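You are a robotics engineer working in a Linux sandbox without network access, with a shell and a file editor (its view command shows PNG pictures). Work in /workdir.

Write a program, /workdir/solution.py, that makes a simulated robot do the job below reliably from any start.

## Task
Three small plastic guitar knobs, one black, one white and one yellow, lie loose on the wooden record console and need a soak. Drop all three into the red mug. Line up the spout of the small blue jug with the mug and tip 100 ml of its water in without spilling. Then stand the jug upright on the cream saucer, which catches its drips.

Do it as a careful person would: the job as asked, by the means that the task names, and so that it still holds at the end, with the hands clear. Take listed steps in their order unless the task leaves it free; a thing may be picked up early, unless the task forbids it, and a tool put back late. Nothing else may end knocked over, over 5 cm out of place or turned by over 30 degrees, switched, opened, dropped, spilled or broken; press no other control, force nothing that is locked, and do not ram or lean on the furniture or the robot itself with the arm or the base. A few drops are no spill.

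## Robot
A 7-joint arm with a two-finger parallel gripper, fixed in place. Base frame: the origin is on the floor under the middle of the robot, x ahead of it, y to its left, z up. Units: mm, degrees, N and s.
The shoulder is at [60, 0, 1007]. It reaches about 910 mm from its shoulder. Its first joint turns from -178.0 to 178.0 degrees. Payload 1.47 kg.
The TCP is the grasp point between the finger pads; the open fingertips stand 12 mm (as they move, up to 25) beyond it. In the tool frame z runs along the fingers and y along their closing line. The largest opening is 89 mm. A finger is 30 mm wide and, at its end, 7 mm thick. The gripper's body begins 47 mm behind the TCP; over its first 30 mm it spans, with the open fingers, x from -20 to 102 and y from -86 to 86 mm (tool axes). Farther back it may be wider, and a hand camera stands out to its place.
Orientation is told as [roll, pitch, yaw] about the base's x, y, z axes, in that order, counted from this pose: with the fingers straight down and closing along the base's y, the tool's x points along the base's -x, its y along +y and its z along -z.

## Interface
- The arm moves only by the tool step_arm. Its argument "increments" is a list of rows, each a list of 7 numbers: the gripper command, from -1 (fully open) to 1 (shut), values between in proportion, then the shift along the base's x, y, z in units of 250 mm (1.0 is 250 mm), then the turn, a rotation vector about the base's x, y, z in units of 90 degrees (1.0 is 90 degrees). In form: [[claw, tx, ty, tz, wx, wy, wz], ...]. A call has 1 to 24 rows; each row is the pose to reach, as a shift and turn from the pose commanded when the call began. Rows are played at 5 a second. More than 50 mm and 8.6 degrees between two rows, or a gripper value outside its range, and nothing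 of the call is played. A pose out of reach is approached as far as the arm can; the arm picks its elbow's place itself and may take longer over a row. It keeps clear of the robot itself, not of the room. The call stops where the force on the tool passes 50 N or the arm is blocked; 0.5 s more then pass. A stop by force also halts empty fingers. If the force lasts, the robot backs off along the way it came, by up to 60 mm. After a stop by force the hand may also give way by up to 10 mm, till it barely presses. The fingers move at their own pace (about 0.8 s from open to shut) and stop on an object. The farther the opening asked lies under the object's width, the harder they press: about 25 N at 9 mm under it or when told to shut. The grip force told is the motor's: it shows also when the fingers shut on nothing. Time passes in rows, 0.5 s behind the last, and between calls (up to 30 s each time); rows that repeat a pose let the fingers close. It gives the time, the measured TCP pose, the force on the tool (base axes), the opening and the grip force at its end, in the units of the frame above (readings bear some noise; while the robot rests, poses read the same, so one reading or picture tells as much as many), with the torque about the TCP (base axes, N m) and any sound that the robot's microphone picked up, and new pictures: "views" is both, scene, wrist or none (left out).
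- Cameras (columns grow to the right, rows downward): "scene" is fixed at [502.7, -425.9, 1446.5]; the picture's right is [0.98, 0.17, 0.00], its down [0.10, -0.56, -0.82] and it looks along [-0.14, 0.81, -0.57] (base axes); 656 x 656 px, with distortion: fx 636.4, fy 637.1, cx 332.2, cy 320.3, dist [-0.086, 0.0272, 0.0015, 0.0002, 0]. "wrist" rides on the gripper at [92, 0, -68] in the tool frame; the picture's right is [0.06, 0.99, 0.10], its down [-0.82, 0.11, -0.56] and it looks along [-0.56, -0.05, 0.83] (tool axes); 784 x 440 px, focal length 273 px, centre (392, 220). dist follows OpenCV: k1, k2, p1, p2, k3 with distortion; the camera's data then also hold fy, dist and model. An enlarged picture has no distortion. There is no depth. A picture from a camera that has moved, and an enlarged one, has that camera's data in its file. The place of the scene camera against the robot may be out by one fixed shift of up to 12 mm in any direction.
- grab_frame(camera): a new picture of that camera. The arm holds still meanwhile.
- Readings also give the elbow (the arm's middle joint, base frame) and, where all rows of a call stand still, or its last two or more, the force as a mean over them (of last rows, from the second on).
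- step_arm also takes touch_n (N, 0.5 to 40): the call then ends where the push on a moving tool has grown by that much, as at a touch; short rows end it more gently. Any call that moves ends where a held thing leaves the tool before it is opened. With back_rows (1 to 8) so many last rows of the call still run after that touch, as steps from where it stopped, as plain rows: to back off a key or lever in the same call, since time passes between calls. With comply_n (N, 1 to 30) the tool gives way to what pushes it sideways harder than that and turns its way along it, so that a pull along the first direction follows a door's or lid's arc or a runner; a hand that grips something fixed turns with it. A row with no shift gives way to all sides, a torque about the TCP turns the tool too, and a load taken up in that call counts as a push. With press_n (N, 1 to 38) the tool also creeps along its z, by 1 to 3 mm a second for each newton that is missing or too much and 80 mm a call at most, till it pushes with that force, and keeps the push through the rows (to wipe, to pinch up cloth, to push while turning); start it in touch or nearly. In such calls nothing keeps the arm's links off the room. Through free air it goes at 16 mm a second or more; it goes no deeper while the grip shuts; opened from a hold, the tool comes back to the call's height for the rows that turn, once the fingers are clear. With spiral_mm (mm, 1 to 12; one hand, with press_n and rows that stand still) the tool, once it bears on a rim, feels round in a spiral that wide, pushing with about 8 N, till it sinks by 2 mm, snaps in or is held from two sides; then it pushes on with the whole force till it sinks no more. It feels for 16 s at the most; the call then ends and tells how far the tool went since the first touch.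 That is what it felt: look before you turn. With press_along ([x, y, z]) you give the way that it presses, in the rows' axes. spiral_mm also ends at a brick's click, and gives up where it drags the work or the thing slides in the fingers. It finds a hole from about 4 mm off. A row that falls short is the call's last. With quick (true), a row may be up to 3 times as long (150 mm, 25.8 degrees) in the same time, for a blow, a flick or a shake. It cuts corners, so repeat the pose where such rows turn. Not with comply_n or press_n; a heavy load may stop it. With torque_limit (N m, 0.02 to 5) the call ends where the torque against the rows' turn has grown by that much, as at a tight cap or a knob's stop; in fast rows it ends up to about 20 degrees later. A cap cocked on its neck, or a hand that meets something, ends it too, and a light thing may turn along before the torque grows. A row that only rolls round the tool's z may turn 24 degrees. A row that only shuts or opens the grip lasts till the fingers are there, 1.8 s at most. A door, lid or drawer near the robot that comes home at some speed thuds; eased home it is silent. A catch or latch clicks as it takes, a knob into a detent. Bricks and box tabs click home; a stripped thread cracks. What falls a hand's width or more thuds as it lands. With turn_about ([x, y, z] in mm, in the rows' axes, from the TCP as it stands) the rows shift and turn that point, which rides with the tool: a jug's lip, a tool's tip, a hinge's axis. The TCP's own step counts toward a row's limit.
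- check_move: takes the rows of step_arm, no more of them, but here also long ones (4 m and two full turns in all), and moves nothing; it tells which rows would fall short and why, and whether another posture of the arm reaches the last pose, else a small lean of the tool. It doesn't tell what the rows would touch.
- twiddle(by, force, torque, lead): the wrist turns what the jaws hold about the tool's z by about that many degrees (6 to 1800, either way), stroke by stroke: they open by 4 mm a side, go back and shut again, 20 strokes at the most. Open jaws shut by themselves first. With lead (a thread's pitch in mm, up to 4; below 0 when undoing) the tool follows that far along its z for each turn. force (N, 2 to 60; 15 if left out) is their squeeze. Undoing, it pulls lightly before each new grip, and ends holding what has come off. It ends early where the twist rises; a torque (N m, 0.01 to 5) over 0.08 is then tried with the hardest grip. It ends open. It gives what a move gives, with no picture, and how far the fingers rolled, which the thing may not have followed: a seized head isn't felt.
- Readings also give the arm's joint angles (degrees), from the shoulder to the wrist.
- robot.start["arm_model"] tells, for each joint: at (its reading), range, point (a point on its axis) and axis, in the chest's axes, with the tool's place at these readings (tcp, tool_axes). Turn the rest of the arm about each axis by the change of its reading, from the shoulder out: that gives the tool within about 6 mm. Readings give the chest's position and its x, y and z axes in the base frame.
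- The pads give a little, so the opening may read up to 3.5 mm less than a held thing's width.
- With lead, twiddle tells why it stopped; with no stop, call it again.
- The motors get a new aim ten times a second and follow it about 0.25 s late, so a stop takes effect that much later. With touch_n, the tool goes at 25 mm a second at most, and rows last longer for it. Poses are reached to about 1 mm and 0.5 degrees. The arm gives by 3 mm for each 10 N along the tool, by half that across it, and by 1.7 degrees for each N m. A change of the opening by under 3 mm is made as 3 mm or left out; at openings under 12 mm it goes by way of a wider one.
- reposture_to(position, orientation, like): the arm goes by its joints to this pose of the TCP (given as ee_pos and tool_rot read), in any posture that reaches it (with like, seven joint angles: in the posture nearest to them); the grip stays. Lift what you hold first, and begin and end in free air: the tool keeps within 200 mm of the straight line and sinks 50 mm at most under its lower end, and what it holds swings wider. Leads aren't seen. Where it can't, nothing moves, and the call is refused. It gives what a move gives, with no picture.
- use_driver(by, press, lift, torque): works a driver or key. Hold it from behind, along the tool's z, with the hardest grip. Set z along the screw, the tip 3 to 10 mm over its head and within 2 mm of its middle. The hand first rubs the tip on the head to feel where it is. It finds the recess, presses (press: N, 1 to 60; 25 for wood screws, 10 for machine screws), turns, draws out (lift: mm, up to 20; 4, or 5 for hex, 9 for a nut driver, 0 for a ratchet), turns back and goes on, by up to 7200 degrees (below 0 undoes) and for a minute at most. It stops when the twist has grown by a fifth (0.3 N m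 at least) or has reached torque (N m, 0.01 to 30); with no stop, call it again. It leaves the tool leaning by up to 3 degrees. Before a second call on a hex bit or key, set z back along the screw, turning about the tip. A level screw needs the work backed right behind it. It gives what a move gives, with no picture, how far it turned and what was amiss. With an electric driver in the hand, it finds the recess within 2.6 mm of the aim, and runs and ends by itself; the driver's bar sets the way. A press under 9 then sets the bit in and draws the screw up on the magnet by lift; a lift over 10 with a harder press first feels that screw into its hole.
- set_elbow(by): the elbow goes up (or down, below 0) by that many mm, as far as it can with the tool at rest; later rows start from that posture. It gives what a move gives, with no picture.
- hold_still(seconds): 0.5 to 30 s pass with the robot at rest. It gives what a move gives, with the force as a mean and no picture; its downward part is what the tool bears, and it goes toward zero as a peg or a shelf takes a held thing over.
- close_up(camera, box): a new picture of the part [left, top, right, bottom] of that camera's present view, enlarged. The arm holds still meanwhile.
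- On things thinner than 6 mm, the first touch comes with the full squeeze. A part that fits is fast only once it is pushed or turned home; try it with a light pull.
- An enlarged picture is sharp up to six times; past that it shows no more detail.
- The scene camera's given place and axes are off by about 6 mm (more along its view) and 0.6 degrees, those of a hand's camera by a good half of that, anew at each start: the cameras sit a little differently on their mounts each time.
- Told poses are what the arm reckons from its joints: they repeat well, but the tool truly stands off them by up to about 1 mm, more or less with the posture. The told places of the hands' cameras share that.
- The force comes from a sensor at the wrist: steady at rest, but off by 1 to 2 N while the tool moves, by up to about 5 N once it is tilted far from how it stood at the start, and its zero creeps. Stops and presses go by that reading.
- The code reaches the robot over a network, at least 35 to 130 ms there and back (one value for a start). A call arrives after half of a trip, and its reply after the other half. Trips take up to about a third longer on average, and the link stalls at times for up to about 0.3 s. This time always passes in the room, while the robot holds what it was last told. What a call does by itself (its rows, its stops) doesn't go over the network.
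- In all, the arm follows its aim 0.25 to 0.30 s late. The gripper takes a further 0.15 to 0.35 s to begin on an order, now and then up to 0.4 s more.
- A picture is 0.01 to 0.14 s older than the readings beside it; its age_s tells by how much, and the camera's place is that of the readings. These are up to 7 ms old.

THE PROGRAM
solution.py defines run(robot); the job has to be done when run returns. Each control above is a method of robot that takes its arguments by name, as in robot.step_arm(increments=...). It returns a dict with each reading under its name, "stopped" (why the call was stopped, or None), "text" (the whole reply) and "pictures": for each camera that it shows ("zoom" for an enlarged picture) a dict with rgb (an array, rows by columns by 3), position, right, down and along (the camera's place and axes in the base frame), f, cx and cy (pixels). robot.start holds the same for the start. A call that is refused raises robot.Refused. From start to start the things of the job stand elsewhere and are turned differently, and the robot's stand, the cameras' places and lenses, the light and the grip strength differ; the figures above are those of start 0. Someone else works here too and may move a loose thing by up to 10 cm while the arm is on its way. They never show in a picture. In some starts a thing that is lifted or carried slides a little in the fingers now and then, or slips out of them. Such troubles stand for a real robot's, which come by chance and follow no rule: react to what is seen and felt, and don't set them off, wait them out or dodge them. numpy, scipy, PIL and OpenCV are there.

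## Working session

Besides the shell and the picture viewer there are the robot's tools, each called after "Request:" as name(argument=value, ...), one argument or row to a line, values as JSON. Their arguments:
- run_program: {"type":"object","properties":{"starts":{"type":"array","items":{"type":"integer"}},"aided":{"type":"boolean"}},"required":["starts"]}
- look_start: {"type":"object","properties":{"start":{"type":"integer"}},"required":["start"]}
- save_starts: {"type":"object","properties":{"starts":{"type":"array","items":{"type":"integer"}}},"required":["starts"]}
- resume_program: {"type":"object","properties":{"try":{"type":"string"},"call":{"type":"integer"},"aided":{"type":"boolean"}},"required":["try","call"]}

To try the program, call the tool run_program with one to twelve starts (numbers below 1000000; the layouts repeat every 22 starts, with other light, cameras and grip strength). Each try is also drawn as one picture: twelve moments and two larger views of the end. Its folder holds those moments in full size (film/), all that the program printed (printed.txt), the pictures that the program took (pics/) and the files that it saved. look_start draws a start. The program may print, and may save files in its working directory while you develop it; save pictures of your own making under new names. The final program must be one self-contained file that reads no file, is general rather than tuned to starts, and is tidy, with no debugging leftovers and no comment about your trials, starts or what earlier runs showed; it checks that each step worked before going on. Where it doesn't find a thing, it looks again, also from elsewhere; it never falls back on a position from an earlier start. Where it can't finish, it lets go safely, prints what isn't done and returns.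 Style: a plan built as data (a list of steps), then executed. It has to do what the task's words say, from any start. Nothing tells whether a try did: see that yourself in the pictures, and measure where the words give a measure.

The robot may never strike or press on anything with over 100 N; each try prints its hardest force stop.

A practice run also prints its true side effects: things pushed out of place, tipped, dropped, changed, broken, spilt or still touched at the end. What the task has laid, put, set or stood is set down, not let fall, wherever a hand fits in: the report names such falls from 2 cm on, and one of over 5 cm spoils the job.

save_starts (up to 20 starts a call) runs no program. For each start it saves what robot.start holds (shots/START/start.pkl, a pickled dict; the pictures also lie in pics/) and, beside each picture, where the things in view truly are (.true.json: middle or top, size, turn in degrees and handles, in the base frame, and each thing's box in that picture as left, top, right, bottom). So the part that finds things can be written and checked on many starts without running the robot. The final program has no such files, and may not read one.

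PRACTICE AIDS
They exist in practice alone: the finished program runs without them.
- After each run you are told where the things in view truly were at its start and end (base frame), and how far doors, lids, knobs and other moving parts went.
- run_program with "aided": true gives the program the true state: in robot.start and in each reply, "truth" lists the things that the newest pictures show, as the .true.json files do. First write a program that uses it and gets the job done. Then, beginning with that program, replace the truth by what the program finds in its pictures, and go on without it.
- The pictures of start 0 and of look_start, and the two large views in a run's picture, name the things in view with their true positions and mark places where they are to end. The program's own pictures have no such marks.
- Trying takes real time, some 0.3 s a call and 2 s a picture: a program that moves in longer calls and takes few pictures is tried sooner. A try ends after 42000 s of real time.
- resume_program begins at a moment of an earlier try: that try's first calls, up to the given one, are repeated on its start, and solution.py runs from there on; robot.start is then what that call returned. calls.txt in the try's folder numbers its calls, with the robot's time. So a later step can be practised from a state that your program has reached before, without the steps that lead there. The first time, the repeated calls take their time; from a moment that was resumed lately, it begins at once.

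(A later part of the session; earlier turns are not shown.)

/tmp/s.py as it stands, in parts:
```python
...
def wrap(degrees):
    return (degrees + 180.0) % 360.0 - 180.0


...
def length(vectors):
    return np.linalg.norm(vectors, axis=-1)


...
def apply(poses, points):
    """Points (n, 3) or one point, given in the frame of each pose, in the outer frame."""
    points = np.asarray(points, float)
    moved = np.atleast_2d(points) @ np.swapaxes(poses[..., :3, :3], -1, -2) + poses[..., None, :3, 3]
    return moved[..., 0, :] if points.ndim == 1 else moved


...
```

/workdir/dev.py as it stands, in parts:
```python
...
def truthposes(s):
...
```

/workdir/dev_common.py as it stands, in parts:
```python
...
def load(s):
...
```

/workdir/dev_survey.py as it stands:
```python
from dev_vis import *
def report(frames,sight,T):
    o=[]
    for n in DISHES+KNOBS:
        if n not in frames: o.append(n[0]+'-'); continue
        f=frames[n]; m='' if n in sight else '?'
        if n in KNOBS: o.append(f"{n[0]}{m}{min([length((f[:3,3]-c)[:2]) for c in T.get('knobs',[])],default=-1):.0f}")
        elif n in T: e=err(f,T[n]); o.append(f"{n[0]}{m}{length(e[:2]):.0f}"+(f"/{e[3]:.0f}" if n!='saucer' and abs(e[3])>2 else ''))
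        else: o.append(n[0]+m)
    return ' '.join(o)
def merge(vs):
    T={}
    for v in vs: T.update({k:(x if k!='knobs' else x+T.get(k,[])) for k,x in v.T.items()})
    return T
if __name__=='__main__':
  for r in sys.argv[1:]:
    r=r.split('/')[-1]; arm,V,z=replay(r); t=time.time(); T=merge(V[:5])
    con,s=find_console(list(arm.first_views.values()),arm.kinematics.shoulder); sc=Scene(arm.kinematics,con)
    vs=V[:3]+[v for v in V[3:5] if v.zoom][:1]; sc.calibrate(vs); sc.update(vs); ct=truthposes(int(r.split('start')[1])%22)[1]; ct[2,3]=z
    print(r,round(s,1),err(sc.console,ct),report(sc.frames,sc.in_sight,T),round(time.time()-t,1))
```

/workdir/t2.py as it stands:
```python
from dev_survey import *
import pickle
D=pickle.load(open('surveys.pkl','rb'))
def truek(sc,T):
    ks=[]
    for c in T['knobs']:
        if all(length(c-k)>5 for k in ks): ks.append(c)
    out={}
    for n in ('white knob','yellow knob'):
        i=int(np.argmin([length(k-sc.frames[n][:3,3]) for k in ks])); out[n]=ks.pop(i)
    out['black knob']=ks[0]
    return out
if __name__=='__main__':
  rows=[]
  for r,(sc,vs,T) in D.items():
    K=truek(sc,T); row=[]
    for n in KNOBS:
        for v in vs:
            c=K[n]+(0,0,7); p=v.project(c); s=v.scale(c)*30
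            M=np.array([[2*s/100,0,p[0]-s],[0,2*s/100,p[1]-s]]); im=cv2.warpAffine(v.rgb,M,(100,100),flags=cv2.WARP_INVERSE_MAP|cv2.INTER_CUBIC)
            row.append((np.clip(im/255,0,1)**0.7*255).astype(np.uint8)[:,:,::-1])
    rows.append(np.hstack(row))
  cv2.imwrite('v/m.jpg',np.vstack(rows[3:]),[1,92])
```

Request:
run_program(
  starts=[220,221,222,223,224,225,226,227],
  aided=true,
)

```text
start 220: the program ran to its end; ended at 177 s after 116 calls; force stops 0; side effects: none; picture: runs/030_start220/film.png
truly, at the start (base frame, mm): guitar knob middle [369.0, 162.0, 767.0], turned -94.0 degrees; mug middle [532.0, 334.0, 808.0], turned 68.0 degrees; guitar knob middle [574.0, 252.0, 767.0], turned 101.0 degrees; guitar knob middle [434.0, 425.0, 767.0], turned 29.0 degrees; milk jug middle [369.0, 325.0, 810.0], turned 132.0 degrees; saucer middle [695.0, 442.0, 770.0], turned 135.0 degrees; mixer tape fader middle [535.0, 30.0, 823.0], slid to 0.0 (shut 0.0, open 70.0); mixer synth fader middle [569.0, -9.0, 823.0], slid to 0.0 (shut 0.0, open 70.0); mixer phono fader middle [500.0, 69.0, 823.0], slid to 0.0 (shut 0.0, open 70.0); mixer drums fader middle [603.0, -48.0, 823.0], slid to 0.0 (shut 0.0, open 70.0); mixer mic fader middle [638.0, -87.0, 823.0], slid to 0.0 (shut 0.0, open 70.0); mixer tape mute button middle [614.0, 107.0, 819.0], slid to -0.0 (shut 0.0, open 3.0); mixer synth mute button middle [648.0, 68.0, 819.0], slid to -0.0 (shut 0.0, open 3.0); mixer phono mute button middle [579.0, 146.0, 819.0], slid to -0.0 (shut 0.0, open 3.0); mixer drums mute button middle [683.0, 29.0, 819.0], slid to -0.0 (shut 0.0, open 3.0); mixer mic mute button middle [717.0, -10.0, 819.0], slid to -0.0 (shut 0.0, open 3.0)
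truly, at the end (base frame, mm): mug middle [532.0, 334.0, 808.0], turned 68.0 degrees; milk jug middle [672.0, 440.0, 817.0], turned -177.0 degrees; saucer middle [695.0, 442.0, 770.0], turned 135.0 degrees; record washer felt lips middle [301.0, 534.0, 923.0], slid to -0.0 (shut 0.0, open 4.0); mixer phono mute button middle [579.0, 146.0, 819.0], slid to -0.0 (shut 0.0, open 3.0); mixer phono fader middle [500.0, 69.0, 823.0], slid to 0.0 (shut 0.0, open 70.0); record washer suction arm middle [343.0, 571.0, 930.0], turned to 0.0 degrees (shut 0.0, open 50.0); mixer phono tone knob middle [647.0, 199.0, 825.0], turned to 135.0 degrees (shut 0.0, open 270.0); mixer tape mute button middle [614.0, 107.0, 819.0], slid to -0.0 (shut 0.0, open 3.0); mixer phono gain knob middle [680.0, 228.0, 825.0], turned to 135.0 degrees (shut 0.0, open 270.0); mixer tape fader middle [535.0, 30.0, 823.0], slid to 0.0 (shut 0.0, open 70.0); mixer tape pan knob middle [648.0, 131.0, 825.0], turned to 135.0 degrees (shut 0.0, open 270.0); mixer tape tone knob middle [681.0, 160.0, 825.0], turned to 135.0 degrees (shut 0.0, open 270.0); mixer tape gain knob middle [714.0, 189.0, 825.0], turned to 135.0 degrees (shut 0.0, open 270.0); mixer synth mute button middle [648.0, 68.0, 819.0], slid to -0.0 (shut 0.0, open 3.0); mixer synth fader middle [569.0, -9.0, 823.0], slid to 0.0 (shut 0.0, open 70.0)
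truly, parts that move: mixer tape fader slides from 0 (shut) to 70 (open) mm: 0 at the start, 0 to 0 on the way, 0 at the end; mixer synth fader slides from 0 (shut) to 70 (open) mm: 0 at the start, 0 to 0 on the way, 0 at the end; mixer phono fader slides from 0 (shut) to 70 (open) mm: 0 at the start, 0 to 0 on the way, 0 at the end; mixer drums fader slides from 0 (shut) to 70 (open) mm: 0 at the start, 0 to 0 on the way, 0 at the end; mixer mic fader slides from 0 (shut) to 70 (open) mm: 0 at the start, 0 to 0 on the way, 0 at the end; mixer tape mute button slides from 0 (shut) to 3 (open) mm: -0 at the start, -0 to -0 on the way, -0 at the end; mixer synth mute button slides from 0 (shut) to 3 (open) mm: -0 at the start, -0 to -0 on the way, -0 at the end; mixer phono mute button slides from 0 (shut) to 3 (open) mm: -0 at the start, -0 to -0 on the way, -0 at the end
The jug held 149 ml; 106 ml were poured.
calls 117 cpu 16

start 221: the program ran to its end; ended at 176 s after 116 calls; force stops 0; side effects: none; picture: runs/030_start221/film.png
truly, at the start (base frame, mm): guitar knob middle [309.0, 286.0, 764.0], turned -175.0 degrees; mug middle [317.0, 504.0, 805.0], turned 37.0 degrees; guitar knob middle [384.0, 142.0, 764.0], turned -171.0 degrees; guitar knob middle [415.0, 368.0, 764.0], turned 1.0 degrees; milk jug middle [409.0, 267.0, 807.0], turned -122.0 degrees; saucer middle [548.0, 529.0, 767.0], turned -66.0 degrees; record washer felt lips middle [224.0, 565.0, 920.0], slid to -0.0 (shut 0.0, open 4.0); record washer suction arm middle [262.0, 608.0, 927.0], turned to 0.0 degrees (shut 0.0, open 50.0); record washer platter middle [80.0, 681.0, 900.0], turned to -0.0 degrees (shut 0.0, open 360.0); record washer vacuum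 switch middle [-40.0, 518.0, 823.0], turned to -0.0 degrees (shut 0.0, open 50.0); record washer middle [94.0, 668.0, 863.0], turned -42.0 degrees; record washer pump button middle [-83.0, 574.0, 830.0], slid to -0.0 (shut 0.0, open 3.0); record washer motor switch middle [-144.0, 611.0, 823.0], turned to -0.0 degrees (shut 0.0, open 50.0)
truly, at the end (base frame, mm): mug middle [317.0, 504.0, 805.0], turned 37.0 degrees; milk jug middle [554.0, 512.0, 814.0], turned -70.0 degrees; saucer middle [548.0, 529.0, 767.0], turned -66.0 degrees; record washer felt lips middle [224.0, 565.0, 920.0], slid to -0.0 (shut 0.0, open 4.0); record washer suction arm middle [262.0, 608.0, 927.0], turned to 0.0 degrees (shut 0.0, open 50.0); mixer phono mute button middle [546.0, 213.0, 816.0], slid to -0.0 (shut 0.0, open 3.0); mixer phono fader middle [477.0, 128.0, 820.0], slid to 0.0 (shut 0.0, open 70.0); mixer phono pan knob middle [578.0, 241.0, 822.0], turned to 135.0 degrees (shut 0.0, open 270.0); mixer phono tone knob middle [607.0, 274.0, 822.0], turned to 135.0 degrees (shut 0.0, open 270.0); mixer tape mute button middle [585.0, 179.0, 816.0], slid to -0.0 (shut 0.0, open 3.0); mixer phono gain knob middle [637.0, 307.0, 822.0], turned to 135.0 degrees (shut 0.0, open 270.0); mixer tape fader middle [516.0, 93.0, 820.0], slid to 0.0 (shut 0.0, open 70.0); mixer tape pan knob middle [617.0, 207.0, 822.0], turned to 135.0 degrees (shut 0.0, open 270.0); mixer tape tone knob middle [646.0, 239.0, 822.0], turned to 135.0 degrees (shut 0.0, open 270.0); mixer tape gain knob middle [675.0, 272.0, 822.0], turned to 135.0 degrees (shut 0.0, open 270.0); mixer synth mute button middle [624.0, 144.0, 816.0], slid to -0.0 (shut 0.0, open 3.0)
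truly, parts that move: record washer felt lips slides from 0 (shut) to 4 (open) mm: -0 at the start, -0 to -0 on the way, -0 at the end; record washer suction arm turns from 0 (shut) to 50 (open) degrees: 0 at the start, 0 to 0 on the way, 0 at the end; record washer platter turns from 0 (shut) to 360 (open) degrees: -0 at the start, -0 to -0 on the way, -0 at the end; record washer vacuum switch turns from 0 (shut) to 50 (open) degrees: -0 at the start, -0 to -0 on the way, -0 at the end; record washer pump button slides from 0 (shut) to 3 (open) mm: -0 at the start, -0 to -0 on the way, -0 at the end; record washer motor switch turns from 0 (shut) to 50 (open) degrees: -0 at the start, -0 to -0 on the way, -0 at the end; mixer phono mute button slides from 0 (shut) to 3 (open) mm: -0 at the start, -0 to -0 on the way, -0 at the end; mixer phono fader slides from 0 (shut) to 70 (open) mm: 0 at the start, 0 to 0 on the way, 0 at the end
The jug held 137 ml; 104 ml were poured.
calls 117 cpu 16

start 222: the program ran to its end; ended at 180 s after 115 calls; force stops 0; side effects: none; picture: runs/030_start222/film.png
truly, at the start (base frame, mm): guitar knob middle [270.0, -502.0, 767.0], turned 176.0 degrees; mug middle [432.0, -473.0, 807.0], turned -131.0 degrees; guitar knob middle [314.0, -237.0, 767.0], turned -32.0 degrees; guitar knob middle [259.0, -334.0, 767.0], turned 81.0 degrees; milk jug middle [178.0, -466.0, 809.0], turned -158.0 degrees; saucer middle [502.0, -594.0, 769.0], turned 133.0 degrees; record washer felt lips middle [503.0, -318.0, 922.0], slid to -0.0 (shut 0.0, open 4.0); record washer suction arm middle [541.0, -361.0, 929.0], turned to 0.0 degrees (shut 0.0, open 50.0); record washer platter middle [636.0, -189.0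, 902.0], turned to -0.0 degrees (shut 0.0, open 360.0); record washer middle [621.0, -202.0, 865.0], turned -139.0 degrees; record washer vacuum switch middle [488.0, -51.0, 825.0], turned to -0.0 degrees (shut 0.0, open 50.0); disc case middle [667.0, -454.0, 1342.0], turned -139.0 degrees; disc case middle [683.0, -437.0, 1342.0], turned -139.0 degrees; disc case middle [678.0, -449.0, 1342.0], turned -139.0 degrees; disc case middle [691.0, -429.0, 1342.0], turned -139.0 degrees; record washer pump button middle [549.0, -14.0, 832.0], slid to -0.0 (shut 0.0, open 3.0)
truly, at the end (base frame, mm): mug middle [432.0, -473.0, 807.0], turned -131.0 degrees; milk jug middle [484.0, -591.0, 816.0], turned 170.0 degrees; saucer middle [502.0, -594.0, 769.0], turned 133.0 degrees; record washer felt lips middle [503.0, -318.0, 922.0], slid to -0.0 (shut 0.0, open 4.0); record washer suction arm middle [541.0, -361.0, 929.0], turned to 0.0 degrees (shut 0.0, open 50.0); mixer phono mute button middle [114.0, -595.0, 818.0], slid to -0.0 (shut 0.0, open 3.0); mixer phono fader middle [38.0, -516.0, 822.0], slid to 0.0 (shut 0.0, open 70.0); mixer phono pan knob middle [138.0, -630.0, 824.0], turned to 135.0 degrees (shut 0.0, open 270.0); mixer phono tone knob middle [167.0, -663.0, 824.0], turned to 135.0 degrees (shut 0.0, open 270.0); mixer tape mute button middle [75.0, -629.0, 818.0], slid to -0.0 (shut 0.0, open 3.0); mixer phono gain knob middle [196.0, -696.0, 824.0], turned to 135.0 degrees (shut 0.0, open 270.0); mixer tape fader middle [-1.0, -550.0, 822.0], slid to 0.0 (shut 0.0, open 70.0); mixer tape pan knob middle [99.0, -664.0, 824.0], turned to 135.0 degrees (shut 0.0, open 270.0); mixer tape tone knob middle [128.0, -697.0, 824.0], turned to 135.0 degrees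 (shut 0.0, open 270.0); mixer tape gain knob middle [157.0, -730.0, 824.0], turned to 135.0 degrees (shut 0.0, open 270.0); mixer synth mute button middle [36.0, -664.0, 818.0], slid to -0.0 (shut 0.0, open 3.0)
truly, parts that move: record washer felt lips slides from 0 (shut) to 4 (open) mm: -0 at the start, -0 to -0 on the way, -0 at the end; record washer suction arm turns from 0 (shut) to 50 (open) degrees: 0 at the start, 0 to 0 on the way, 0 at the end; record washer platter turns from 0 (shut) to 360 (open) degrees: -0 at the start, -0 to -0 on the way, -0 at the end; record washer vacuum switch turns from 0 (shut) to 50 (open) degrees: -0 at the start, -0 to -0 on the way, -0 at the end; record washer pump button slides from 0 (shut) to 3 (open) mm: -0 at the start, -0 to -0 on the way, -0 at the end; mixer phono mute button slides from 0 (shut) to 3 (open) mm: -0 at the start, -0 to -0 on the way, -0 at the end; mixer phono pan knob turns from 0 (shut) to 270 (open) degrees: 135 at the start, 135 to 135 on the way, 135 at the end; mixer phono fader slides from 0 (shut) to 70 (open) mm: 0 at the start, 0 to 0 on the way, 0 at the end
The jug held 148 ml; 103 ml were poured.
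calls 116 cpu 16

start 223: the program ran to its end; ended at 177 s after 115 calls; force stops 0; side effects: none; picture: runs/030_start223/film.png
truly, at the start (base frame, mm): guitar knob middle [434.0, 312.0, 759.0], turned -163.0 degrees; mug middle [569.0, 519.0, 800.0], turned -130.0 degrees; guitar knob middle [506.0, 314.0, 759.0], turned -162.0 degrees; guitar knob middle [327.0, 392.0, 759.0], turned 120.0 degrees; milk jug middle [319.0, 281.0, 802.0], turned -65.0 degrees; saucer middle [668.0, 356.0, 762.0], turned -134.0 degrees; mixer phono fader middle [512.0, 63.0, 815.0], slid to 0.0 (shut 0.0, open 70.0); record washer felt lips middle [340.0, 538.0, 915.0], slid to -0.0 (shut 0.0, open 4.0); mixer phono mute button middle [595.0, 135.0, 811.0], slid to -0.0 (shut 0.0, open 3.0); mixer phono pan knob middle [632.0, 157.0, 817.0], turned to 135.0 degrees (shut 0.0, open 270.0); record washer suction arm middle [384.0, 574.0, 922.0], turned to 0.0 degrees (shut 0.0, open 50.0); mixer tape fader middle [544.0, 22.0, 815.0], slid to 0.0 (shut 0.0, open 70.0); mixer phono tone knob middle [666.0, 185.0, 817.0], turned to 135.0 degrees (shut 0.0, open 270.0); mixer tape mute button middle [628.0, 94.0, 811.0], slid to -0.0 (shut 0.0, open 3.0); mixer tape pan knob middle [664.0, 116.0, 817.0], turned to 135.0 degrees (shut 0.0, open 270.0); mixer phono gain knob middle [701.0, 212.0, 817.0], turned to 135.0 degrees (shut 0.0, open 270.0)
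truly, at the end (base frame, mm): mug middle [569.0, 519.0, 800.0], turned -130.0 degrees; milk jug middle [686.0, 348.0, 809.0], turned -23.0 degrees; saucer middle [668.0, 356.0, 762.0], turned -134.0 degrees; record washer felt lips middle [340.0, 538.0, 915.0], slid to -0.0 (shut 0.0, open 4.0); record washer suction arm middle [384.0, 574.0, 922.0], turned to 0.0 degrees (shut 0.0, open 50.0); mixer phono mute button middle [595.0, 135.0, 811.0], slid to -0.0 (shut 0.0, open 3.0); mixer phono fader middle [512.0, 63.0, 815.0], slid to 0.0 (shut 0.0, open 70.0); mixer phono pan knob middle [632.0, 157.0, 817.0], turned to 135.0 degrees (shut 0.0, open 270.0); mixer phono tone knob middle [666.0, 185.0, 817.0], turned to 135.0 degrees (shut 0.0, open 270.0); mixer tape mute button middle [628.0, 94.0, 811.0], slid to -0.0 (shut 0.0, open 3.0); mixer phono gain knob middle [701.0, 212.0, 817.0], turned to 135.0 degrees (shut 0.0, open 270.0); mixer tape fader middle [544.0, 22.0, 815.0], slid to 0.0 (shut 0.0, open 70.0); mixer tape pan knob middle [664.0, 116.0, 817.0], turned to 135.0 degrees (shut 0.0, open 270.0); mixer tape tone knob middle [698.0, 144.0, 817.0], turned to 135.0 degrees (shut 0.0, open 270.0); mixer tape gain knob middle [733.0, 171.0, 817.0], turned to 135.0 degrees (shut 0.0, open 270.0); mixer synth mute button middle [660.0, 54.0, 811.0], slid to -0.0 (shut 0.0, open 3.0)
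truly, parts that move: mixer phono fader slides from 0 (shut) to 70 (open) mm: 0 at the start, 0 to 0 on the way, 0 at the end; record washer felt lips slides from 0 (shut) to 4 (open) mm: -0 at the start, -0 to -0 on the way, -0 at the end; mixer phono mute button slides from 0 (shut) to 3 (open) mm: -0 at the start, -0 to -0 on the way, -0 at the end; mixer phono pan knob turns from 0 (shut) to 270 (open) degrees: 135 at the start, 135 to 135 on the way, 135 at the end; record washer suction arm turns from 0 (shut) to 50 (open) degrees: 0 at the start, 0 to 0 on the way, 0 at the end; mixer tape fader slides from 0 (shut) to 70 (open) mm: 0 at the start, 0 to 0 on the way, 0 at the end; mixer phono tone knob turns from 0 (shut) to 270 (open) degrees: 135 at the start, 135 to 135 on the way, 135 at the end; mixer tape mute button slides from 0 (shut) to 3 (open) mm: -0 at the start, -0 to -0 on the way, -0 at the end
The jug held 131 ml; 104 ml were poured.
calls 116 cpu 15

start 224: the program ran to its end; ended at 168 s after 114 calls; force stops 0; side effects: none; picture: runs/030_start224/film.png
truly, at the start (base frame, mm): guitar knob middle [318.0, 252.0, 774.0], turned -132.0 degrees; mug middle [441.0, 383.0, 814.0], turned 103.0 degrees; guitar knob middle [529.0, 253.0, 774.0], turned -51.0 degrees; guitar knob middle [282.0, 328.0, 774.0], turned 88.0 degrees; milk jug middle [407.0, 143.0, 817.0], turned -114.0 degrees; saucer middle [627.0, 398.0, 777.0], turned -6.0 degrees; record washer felt lips middle [309.0, 521.0, 929.0], slid to -0.0 (shut 0.0, open 4.0); record washer suction arm middle [353.0, 556.0, 936.0], turned to 0.0 degrees (shut 0.0, open 50.0); record washer platter middle [186.0, 659.0, 909.0], turned to -0.0 degrees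 (shut 0.0, open 360.0); record washer middle [198.0, 644.0, 873.0], turned -52.0 degrees
truly, at the end (base frame, mm): mug middle [441.0, 383.0, 814.0], turned 103.0 degrees; milk jug middle [631.0, 380.0, 823.0], turned -79.0 degrees; saucer middle [627.0, 398.0, 777.0], turned -6.0 degrees; record washer felt lips middle [309.0, 521.0, 929.0], slid to -0.0 (shut 0.0, open 4.0); record washer suction arm middle [353.0, 556.0, 936.0], turned to 0.0 degrees (shut 0.0, open 50.0); mixer phono mute button middle [566.0, 119.0, 825.0], slid to -0.0 (shut 0.0, open 3.0); mixer phono fader middle [483.0, 46.0, 830.0], slid to 0.0 (shut 0.0, open 70.0); mixer phono pan knob middle [602.0, 141.0, 832.0], turned to 135.0 degrees (shut 0.0, open 270.0); mixer phono tone knob middle [637.0, 168.0, 832.0], turned to 135.0 degrees (shut 0.0, open 270.0); mixer phono gain knob middle [671.0, 196.0, 832.0], turned to 135.0 degrees (shut 0.0, open 270.0); mixer tape mute button middle [599.0, 78.0, 825.0], slid to -0.0 (shut 0.0, open 3.0); mixer tape fader middle [515.0, 6.0, 830.0], slid to 0.0 (shut 0.0, open 70.0); mixer tape pan knob middle [635.0, 100.0, 832.0], turned to 135.0 degrees (shut 0.0, open 270.0); mixer tape tone knob middle [669.0, 128.0, 832.0], turned to 135.0 degrees (shut 0.0, open 270.0); mixer tape gain knob middle [703.0, 155.0, 832.0], turned to 135.0 degrees (shut 0.0, open 270.0); record washer platter middle [186.0, 659.0, 909.0], turned to -0.0 degrees (shut 0.0, open 360.0)
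truly, parts that move: record washer felt lips slides from 0 (shut) to 4 (open) mm: -0 at the start, -0 to -0 on the way, -0 at the end; record washer suction arm turns from 0 (shut) to 50 (open) degrees: 0 at the start, 0 to 0 on the way, 0 at the end; record washer platter turns from 0 (shut) to 360 (open) degrees: -0 at the start, -0 to -0 on the way, -0 at the end; mixer phono mute button slides from 0 (shut) to 3 (open) mm: -0 at the start, -0 to -0 on the way, -0 at the end; mixer phono pan knob turns from 0 (shut) to 270 (open) degrees: 135 at the start, 135 to 135 on the way, 135 at the end; mixer phono fader slides from 0 (shut) to 70 (open) mm: 0 at the start, 0 to 0 on the way, 0 at the end; mixer phono tone knob turns from 0 (shut) to 270 (open) degrees: 135 at the start, 135 to 135 on the way, 135 at the end; mixer tape mute button slides from 0 (shut) to 3 (open) mm: -0 at the start, -0 to -0 on the way, -0 at the end
The jug held 149 ml; 106 ml were poured.
calls 115 cpu 15

start 225: the program ran to its end; ended at 178 s after 116 calls; force stops 0; side effects: none; picture: runs/030_start225/film.png
truly, at the start (base frame, mm): guitar knob middle [398.0, -237.0, 777.0], turned 175.0 degrees; mug middle [473.0, -342.0, 817.0], turned 84.0 degrees; guitar knob middle [367.0, -278.0, 777.0], turned 22.0 degrees; guitar knob middle [546.0, -474.0, 777.0], turned -32.0 degrees; milk jug middle [237.0, -448.0, 819.0], turned -117.0 degrees; saucer middle [548.0, -644.0, 779.0], turned -23.0 degrees; record washer vacuum switch middle [536.0, -33.0, 835.0], turned to -0.0 degrees (shut 0.0, open 50.0); record washer pump button middle [593.0, 10.0, 842.0], slid to -0.0 (shut 0.0, open 3.0)
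truly, at the end (base frame, mm): mug middle [473.0, -342.0, 817.0], turned 84.0 degrees; milk jug middle [528.0, -622.0, 825.0], turned 154.0 degrees; saucer middle [548.0, -644.0, 779.0], turned -23.0 degrees; record washer felt lips middle [580.0, -297.0, 932.0], slid to -0.0 (shut 0.0, open 4.0); record washer suction arm middle [622.0, -336.0, 938.0], turned to 0.0 degrees (shut 0.0, open 50.0); mixer phono fader middle [139.0, -544.0, 832.0], slid to 0.0 (shut 0.0, open 70.0); mixer phono mute button middle [224.0, -615.0, 827.0], slid to -0.0 (shut 0.0, open 3.0); mixer phono pan knob middle [251.0, -647.0, 834.0], turned to 135.0 degrees (shut 0.0, open 270.0); mixer phono tone knob middle [284.0, -676.0, 834.0], turned to 135.0 degrees (shut 0.0, open 270.0); mixer tape mute button middle [188.0, -653.0, 827.0], slid to -0.0 (shut 0.0, open 3.0); mixer tape fader middle [104.0, -582.0, 832.0], slid to 0.0 (shut 0.0, open 70.0); mixer phono gain knob middle [316.0, -706.0, 834.0], turned to 135.0 degrees (shut 0.0, open 270.0); mixer tape pan knob middle [216.0, -685.0, 834.0], turned to 135.0 degrees (shut 0.0, open 270.0); mixer tape tone knob middle [248.0, -715.0, 834.0], turned to 135.0 degrees (shut 0.0, open 270.0); mixer tape gain knob middle [281.0, -744.0, 834.0], turned to 135.0 degrees (shut 0.0, open 270.0); mixer synth mute button middle [153.0, -691.0, 827.0], slid to -0.0 (shut 0.0, open 3.0)
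truly, parts that move: record washer vacuum switch turns from 0 (shut) to 50 (open) degrees: -0 at the start, -0 to -0 on the way, -0 at the end; record washer pump button slides from 0 (shut) to 3 (open) mm: -0 at the start, -0 to -0 on the way, -0 at the end; record washer felt lips slides from 0 (shut) to 4 (open) mm: -0 at the start, -0 to -0 on the way, -0 at the end; record washer suction arm turns from 0 (shut) to 50 (open) degrees: 0 at the start, 0 to 0 on the way, 0 at the end; mixer phono pan knob turns from 0 (shut) to 270 (open) degrees: 135 at the start, 135 to 135 on the way, 135 at the end; mixer phono tone knob turns from 0 (shut) to 270 (open) degrees: 135 at the start, 135 to 135 on the way, 135 at the end; mixer phono mute button slides from 0 (shut) to 3 (open) mm: -0 at the start, -0 to -0 on the way, -0 at the end; mixer phono gain knob turns from 0 (shut) to 270 (open) degrees: 135 at the start, 135 to 135 on the way, 135 at the end
The jug held 135 ml; 103 ml were poured.
calls 117 cpu 16

start 226: the program ran to its end; ended at 55 s after 46 calls; force stops 0; side effects: none; picture: runs/030_start226/film.png
truly, at the start (base frame, mm): guitar knob middle [530.0, 143.0, 776.0], turned 36.0 degrees; mug middle [370.0, 332.0, 817.0], turned 90.0 degrees; guitar knob middle [487.0, 375.0, 776.0], turned 49.0 degrees; guitar knob middle [451.0, 228.0, 776.0], turned 142.0 degrees; milk jug middle [381.0, 159.0, 820.0], turned 26.0 degrees; saucer middle [615.0, 335.0, 780.0], turned -149.0 degrees; mixer phono fader middle [487.0, -13.0, 833.0], slid to 0.0 (shut 0.0, open 70.0); mixer tape fader middle [519.0, -54.0, 833.0], slid to 0.0 (shut 0.0, open 70.0); mixer synth fader middle [552.0, -94.0, 833.0], slid to 0.0 (shut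 0.0, open 70.0); mixer drums fader middle [584.0, -135.0, 833.0], slid to 0.0 (shut 0.0, open 70.0); mixer phono mute button middle [570.0, 59.0, 828.0], slid to -0.0 (shut 0.0, open 3.0); mixer tape mute button middle [603.0, 18.0, 828.0], slid to -0.0 (shut 0.0, open 3.0); mixer mic fader middle [616.0, -176.0, 833.0], slid to 0.0 (shut 0.0, open 70.0); mixer synth mute button middle [635.0, -22.0, 828.0], slid to -0.0 (shut 0.0, open 3.0); mixer phono pan knob middle [607.0, 81.0, 835.0], turned to 135.0 degrees (shut 0.0, open 270.0); mixer tape pan knob middle [639.0, 41.0, 835.0], turned to 135.0 degrees (shut 0.0, open 270.0)
truly, at the end (base frame, mm): guitar knob middle [499.0, 72.0, 776.0], turned 38.0 degrees; mug middle [370.0, 332.0, 817.0], turned 90.0 degrees; guitar knob middle [487.0, 375.0, 776.0], turned 49.0 degrees; guitar knob middle [451.0, 228.0, 776.0], turned 142.0 degrees; milk jug middle [381.0, 159.0, 820.0], turned 26.0 degrees; saucer middle [615.0, 335.0, 780.0], turned -149.0 degrees; record washer felt lips middle [314.0, 462.0, 932.0], slid to -0.0 (shut 0.0, open 4.0); record washer suction arm middle [359.0, 497.0, 939.0], turned to 0.0 degrees (shut 0.0, open 50.0); mixer phono mute button middle [570.0, 59.0, 828.0], slid to -0.0 (shut 0.0, open 3.0); mixer phono fader middle [487.0, -13.0, 833.0], slid to 0.0 (shut 0.0, open 70.0); mixer phono pan knob middle [607.0, 81.0, 835.0], turned to 135.0 degrees (shut 0.0, open 270.0); mixer phono tone knob middle [641.0, 109.0, 835.0], turned to 135.0 degrees (shut 0.0, open 270.0); mixer tape mute button middle [603.0, 18.0, 828.0], slid to -0.0 (shut 0.0, open 3.0); mixer phono gain knob middle [676.0, 136.0, 835.0], turned to 135.0 degrees (shut 0.0, open 270.0); mixer tape fader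 middle [519.0, -54.0, 833.0], slid to 0.0 (shut 0.0, open 70.0); mixer tape pan knob middle [639.0, 41.0, 835.0], turned to 135.0 degrees (shut 0.0, open 270.0)
truly, parts that move: mixer phono fader slides from 0 (shut) to 70 (open) mm: 0 at the start, 0 to 0 on the way, 0 at the end; mixer tape fader slides from 0 (shut) to 70 (open) mm: 0 at the start, 0 to 0 on the way, 0 at the end; mixer synth fader slides from 0 (shut) to 70 (open) mm: 0 at the start, 0 to 0 on the way, 0 at the end; mixer drums fader slides from 0 (shut) to 70 (open) mm: 0 at the start, 0 to 0 on the way, 0 at the end; mixer phono mute button slides from 0 (shut) to 3 (open) mm: -0 at the start, -0 to -0 on the way, -0 at the end; mixer tape mute button slides from 0 (shut) to 3 (open) mm: -0 at the start, -0 to -0 on the way, -0 at the end; mixer mic fader slides from 0 (shut) to 70 (open) mm: 0 at the start, 0 to 0 on the way, 0 at the end; mixer synth mute button slides from 0 (shut) to 3 (open) mm: -0 at the start, -0 to -0 on the way, -0 at the end
Trying to drop the black knob into the mug: the black knob isn't between the fingers.
Trying to drop the black knob into the mug: the fingers don't fit round the black knob.
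Trying to drop the black knob into the mug: the fingers don't fit round the black knob.
Trying to drop the black knob into the mug: the fingers don't fit round the black knob.
Trying to drop the black knob into the mug: the fingers don't fit round the black knob.
Trying to drop the black knob into the mug: the fingers don't fit round the black knob.
Trying to drop the black knob into the mug: the fingers don't fit round the black knob.
Not done: drop the black knob into the mug; drop the white knob into the mug; drop the yellow knob into the mug; see how much water the jug holds; pour the water into the mug; stand the jug on the saucer; confirm the amount poured.
calls 47 cpu 12

start 227: the program ran to its end; ended at 193 s after 130 calls; force stops 0; side effects: none; picture: runs/030_start227/film.png
truly, at the start (base frame, mm): guitar knob middle [206.0, 336.0, 768.0], turned -68.0 degrees; mug middle [299.0, 522.0, 808.0], turned -119.0 degrees; guitar knob middle [246.0, 323.0, 768.0], turned 27.0 degrees; guitar knob middle [153.0, 404.0, 768.0], turned 158.0 degrees; milk jug middle [382.0, 277.0, 810.0], turned -83.0 degrees; saucer middle [508.0, 445.0, 770.0], turned 148.0 degrees; mixer phono fader middle [471.0, 162.0, 823.0], slid to 0.0 (shut 0.0, open 70.0); mixer phono mute button middle [540.0, 248.0, 819.0], slid to -0.0 (shut 0.0, open 3.0); mixer phono pan knob middle [572.0, 276.0, 825.0], turned to 135.0 degrees (shut 0.0, open 270.0); mixer tape fader middle [510.0, 128.0, 823.0], slid to 0.0 (shut 0.0, open 70.0); mixer tape mute button middle [579.0, 214.0, 819.0], slid to -0.0 (shut 0.0, open 3.0); mixer phono tone knob middle [601.0, 309.0, 825.0], turned to 135.0 degrees (shut 0.0, open 270.0); mixer tape pan knob middle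 [610.0, 242.0, 825.0], turned to 135.0 degrees (shut 0.0, open 270.0); mixer synth fader middle [549.0, 94.0, 823.0], slid to 0.0 (shut 0.0, open 70.0); mixer phono gain knob middle [630.0, 342.0, 825.0], turned to 135.0 degrees (shut 0.0, open 270.0); record washer felt lips middle [216.0, 599.0, 923.0], slid to -0.0 (shut 0.0, open 4.0)
truly, at the end (base frame, mm): mug middle [299.0, 522.0, 808.0], turned -119.0 degrees; milk jug middle [525.0, 442.0, 817.0], turned -8.0 degrees; saucer middle [508.0, 445.0, 770.0], turned 148.0 degrees; record washer felt lips middle [216.0, 599.0, 923.0], slid to -0.0 (shut 0.0, open 4.0); record washer suction arm middle [254.0, 642.0, 930.0], turned to 0.0 degrees (shut 0.0, open 50.0); mixer phono mute button middle [540.0, 248.0, 819.0], slid to -0.0 (shut 0.0, open 3.0); mixer phono fader middle [471.0, 162.0, 823.0], slid to 0.0 (shut 0.0, open 70.0); mixer phono pan knob middle [572.0, 276.0, 825.0], turned to 135.0 degrees (shut 0.0, open 270.0); mixer phono tone knob middle [601.0, 309.0, 825.0], turned to 135.0 degrees (shut 0.0, open 270.0); mixer tape mute button middle [579.0, 214.0, 819.0], slid to -0.0 (shut 0.0, open 3.0); mixer phono gain knob middle [630.0, 342.0, 825.0], turned to 135.0 degrees (shut 0.0, open 270.0); mixer tape fader middle [510.0, 128.0, 823.0], slid to 0.0 (shut 0.0, open 70.0); mixer tape pan knob middle [610.0, 242.0, 825.0], turned to 135.0 degrees (shut 0.0, open 270.0); mixer tape tone knob middle [640.0, 275.0, 825.0], turned to 135.0 degrees (shut 0.0, open 270.0); mixer tape gain knob middle [669.0, 308.0, 825.0], turned to 135.0 degrees (shut 0.0, open 270.0); mixer synth mute button middle [618.0, 179.0, 819.0], slid to -0.0 (shut 0.0, open 3.0)
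truly, parts that move: mixer phono fader slides from 0 (shut) to 70 (open) mm: 0 at the start, 0 to 0 on the way, 0 at the end; mixer phono mute button slides from 0 (shut) to 3 (open) mm: -0 at the start, -0 to -0 on the way, -0 at the end; mixer phono pan knob turns from 0 (shut) to 270 (open) degrees: 135 at the start, 135 to 135 on the way, 135 at the end; mixer tape fader slides from 0 (shut) to 70 (open) mm: 0 at the start, 0 to 0 on the way, 0 at the end; mixer tape mute button slides from 0 (shut) to 3 (open) mm: -0 at the start, -0 to -0 on the way, -0 at the end; mixer phono tone knob turns from 0 (shut) to 270 (open) degrees: 135 at the start, 135 to 135 on the way, 135 at the end; mixer tape pan knob turns from 0 (shut) to 270 (open) degrees: 135 at the start, 135 to 135 on the way, 135 at the end; mixer synth fader slides from 0 (shut) to 70 (open) mm: 0 at the start, 0 to 0 on the way, 0 at the end
Trying to pour the water into the mug: the arm stopped: stopped in row 5: the held thing left the tool; the commanded pose is now the measured one.
The jug held 145 ml; 103 ml were poured.
calls 131 cpu 17
```

```bash
cd /workdir && cat dev_margin.py; nproc; python dev_run.py '030*'
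```

```text
from t2 import *
for n in KNOBS:
  R=[]
  for r,(sc,vs,T) in D.items():
        K=truek(sc,T); sc.frames.update({k:pose((*c[:2],sc.console[2,3])) for k,c in K.items()}); P=sc.places_for(n,sc.room(*KNOBS)); d=length(P-K[n])
        for g in ([0,1,2,3],[0,3],[1,3],[2,3],[0],[1],[2],[3]):
            V=[vs[i].behind(sc.room(n)) for i in g]; s=pooled([spottiness(n,P,v) for v in V]); sp=[P[0]]
            while len(sp)<8 and s.max()>0: sp.append(P[s.argmax()]); s[length(P-sp[-1])<16]=0
            Q=np.vstack([p+square(10.5,1.5) for p in sp]); s=pooled([roundness(n,Q,v) for v in V]); d=length((Q-K[n])[:,:2]); R.append((np.where(d<15,s,0).max(),s[d>25].max(),len(g)))
  R=np.array(R)
  for k in (4,2,1):
    r=R[R[:,2]==k]; print(n,k,'unseen',(r[:,0]<=0).mean().round(2),'true',np.percentile(r[r[:,0]>0,0],[0,5,20,50]),'false',np.percentile(r[:,1],[50,80,95,100]))
2
runs/030_start220
8:s4,b-,w-,y- 48:m1/4 65:water149.0 67:water149.5 75:H0.1/0 e1 s0.49 77:H0.2/0 e2 s0.54 79:H37.5/37 e2 s0.66 79:carry[  0.8 164. ] 86:H45.1/45 e1 s0.70 90:H62.1/62 e1 s0.71 93:H73.5/73 e2 s0.70 98:H6.0/6 e1 s0.48 98:carry[2.4 4. ] 111:water43.8 114:water42.5
runs/030_start221
7:s4,b-,w-,y- 48:m1/-3 65:water137.4 67:water136.8 71:m?1 75:H0.4/0 e1 s0.70 77:H0.5/1 e1 s0.71 80:H37.9/38 e2 s0.69 80:carry[  1.3 102. ] 87:H47.9/47 e2 s0.66 90:m1/-2 91:H64.7/65 e2 s0.60 94:H76.8/77 e2 s0.59 98:H0.0/0 e2 s0.54 98:carry[ 1.7 33. ] 111:water32.8 113:water32.8
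runs/030_start222
7:j-,b-,w-,y- 11:m4 64:water147.8 66:water148.4 74:H0.3/0 e2 s0.68 76:H0.7/0 e1 s0.71 78:H37.6/38 e1 s0.63 78:carry[ 0.9 48. ] 85:H45.4/45 e1 s0.55 89:H62.2/62 e1 s0.41 92:H74.1/74 e2 s0.45 97:H1.2/1 e1 s0.57 97:carry[  1.9 105. ] 110:water45.1 112:water45.1
runs/030_start223
7:j2/2,b-,w-,y- 47:s?1 64:water131.3 66:water130.7 74:H0.6/1 e1 s0.66 76:H0.4/1 e0 s0.68 79:H35.8/36 e1 s0.58 79:carry[  1. 100.] 86:H49.3/49 e1 s0.57 90:H62.9/64 e1 s0.70 94:H78.0/79 e0 s0.69 98:H0.3/1 e1 s0.59 98:carry[ 1.6 48. ] 111:water26.1 113:water27.2
runs/030_start224
7:m2/2,b-,w-,y- 64:water149.5 66:water149.0 74:H0.4/0 e3 s0.70 76:H0.5/0 e2 s0.70 78:H38.0/38 e3 s0.70 78:carry[ 0.8 72. ] 84:m?1,s?1 85:H45.1/45 e3 s0.70 88:m?1,s?1 89:H61.8/61 e2 s0.67 92:H73.4/73 e3 s0.62 96:H0.6/1 e2 s0.60 96:carry[ 1.6 30. ] 109:water43.1 111:water43.1
runs/030_start225
9:m5,j6/-5,s14,b-,w-,y- 66:water134.3 68:water134.9 76:H0.5/0 e2 s0.54 78:H0.6/0 e2 s0.62 80:H37.8/37 e3 s0.69 80:carry[ 0.9 44. ] 87:H48.4/48 e2 s0.69 91:H65.8/65 e3 s0.64 94:H77.2/77 e3 s0.58 99:H16.3/16 e3 s0.61 99:carry[ 2.9 95. ] 109:j4 112:water32.8 114:water30.5
runs/030_start226
8:m-,j10/7,b-,w-,y-
runs/030_start227
7:b-,w-,y- 47:j?2 64:water144.7 66:water145.9 74:H0.7/0 e2 s0.69 
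75 step_a 12 110.9 [359.1, 278.1, 903.6] [-2.1, -4.1, 128.6] 0.0 [-0.5, 0.0, -0.3] stopped in row 5: the held thing left the tool; the commande 87:H0.7/1 e1 s0.68 89:H1.8/1 e2 s0.55 92:H38.2/38 e2 s0.61 92:carry[  0.9 104. ] 99:H46.0/46 e2 s0.64 102:m?2,s?2 103:H63.2/63 e2 s0.58 106:H73.0/72 e2 s0.53 109:H74.2/74 e2 s0.53 113:H0.2/1 e2 s0.48 113:carry[ 1.6 51. ] 126:water42.5 128:water42.5
```

```bash
cd /workdir && cat > dev_moves.py <<'EOF'
from dev_run import *
for d in sorted(glob.glob('runs/'+sys.argv[1])):
    try: L=pickle.load(open(d+'/log.pkl','rb'))
    except Exception: continue
    last={}; o=[]; known=[]
    con=truthposes(int(d.split('start')[1])%22); inv=np.linalg.inv(con[1]); known=[k*(1,1,0) for k in con[3]]
    for i,(n,kw,r) in enumerate(L):
        for t in r.get('truth',[]) or []:
            c=np.array(t['centre'])*(1,1,0)
            if t['name'] in('mug','saucer','milk jug'):
                if t['name'] in last and length(c-last[t['name']][0])>8 and (t['name']!='milk jug' or (r.get('width',0)>25 and last[t['name']][3]>25)): o.append(f"{i}:{t['name']} {length(c-last[t['name']][0]):.0f} dyaw{wrap(t['yaw']-last[t['name']][1]):.0f} since{last[t['name']][2]}")
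                last[t['name']]=(c,t['yaw'],i,r.get('width',0))
            if t['name']=='guitar knob' and abs(t['centre'][2]-con[1][2,3]-7)<20 and min(length(c-k) for k in known)>10 and ('mug' not in last or length(c-last['mug'][0])>55):
                known.append(c); o.append(f"{i}:knob->{apply(inv,c)[:2]}")
    if o: print(d,o[:6])
EOF
python dev_moves.py '*'
```

```text
Traceback (most recent call last):
  File "/workdir/dev_moves.py", line 7, in <module>
    for i,(n,kw,r) in enumerate(L):
          ^^^^^^^^
ValueError: too many values to unpack (expected 3)
```

```bash
cd /workdir && python dev_moves.py '0[123]*'
```

```text
Traceback (most recent call last):
  File "/workdir/dev_moves.py", line 7, in <module>
    for i,(n,kw,r) in enumerate(L):
          ^^^^^^^^
ValueError: too many values to unpack (expected 3)
```

```bash
cd /workdir && sed -i 's/^    last={}; o=\[\]; known=\[\]/    if not isinstance(L,list) or len(L[0])!=3: continue\n&/' dev_moves.py && python dev_moves.py '0[123]*'
```

```text
runs/016_start51 ['25:milk jug 122 dyaw23 since24', '29:milk jug 12 dyaw1 since28', '34:milk jug 83 dyaw-15 since33', '35:milk jug 40 dyaw-8 since34', '38:milk jug 11 dyaw0 since37']
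runs/016_start59 ['26:milk jug 35 dyaw78 since25']
runs/017_start59 ['1:milk jug 9 dyaw13 since0', '7:milk jug 10 dyaw14 since6', '8:milk jug 10 dyaw13 since7', '9:milk jug 13 dyaw14 since8', '10:milk jug 14 dyaw14 since9']
runs/022_start100 ['16:knob->[163.9 348.1]', '17:knob->[175.8 346.5]']
runs/023_start101 ['30:knob->[ 13.9 342.1]', '31:knob->[ 26.7 306.6]']
runs/023_start102 ['63:knob->[-58.4 410.2]']
runs/023_start108 ['30:knob->[ 94.4 277.2]']
runs/024_start101 ['0:knob->[250.2 345.9]']
runs/025_start101 ['0:knob->[250.2 345.9]']
runs/030_start226 ['13:knob->[75.6 66.1]', '14:knob->[62.9 59.5]']
```

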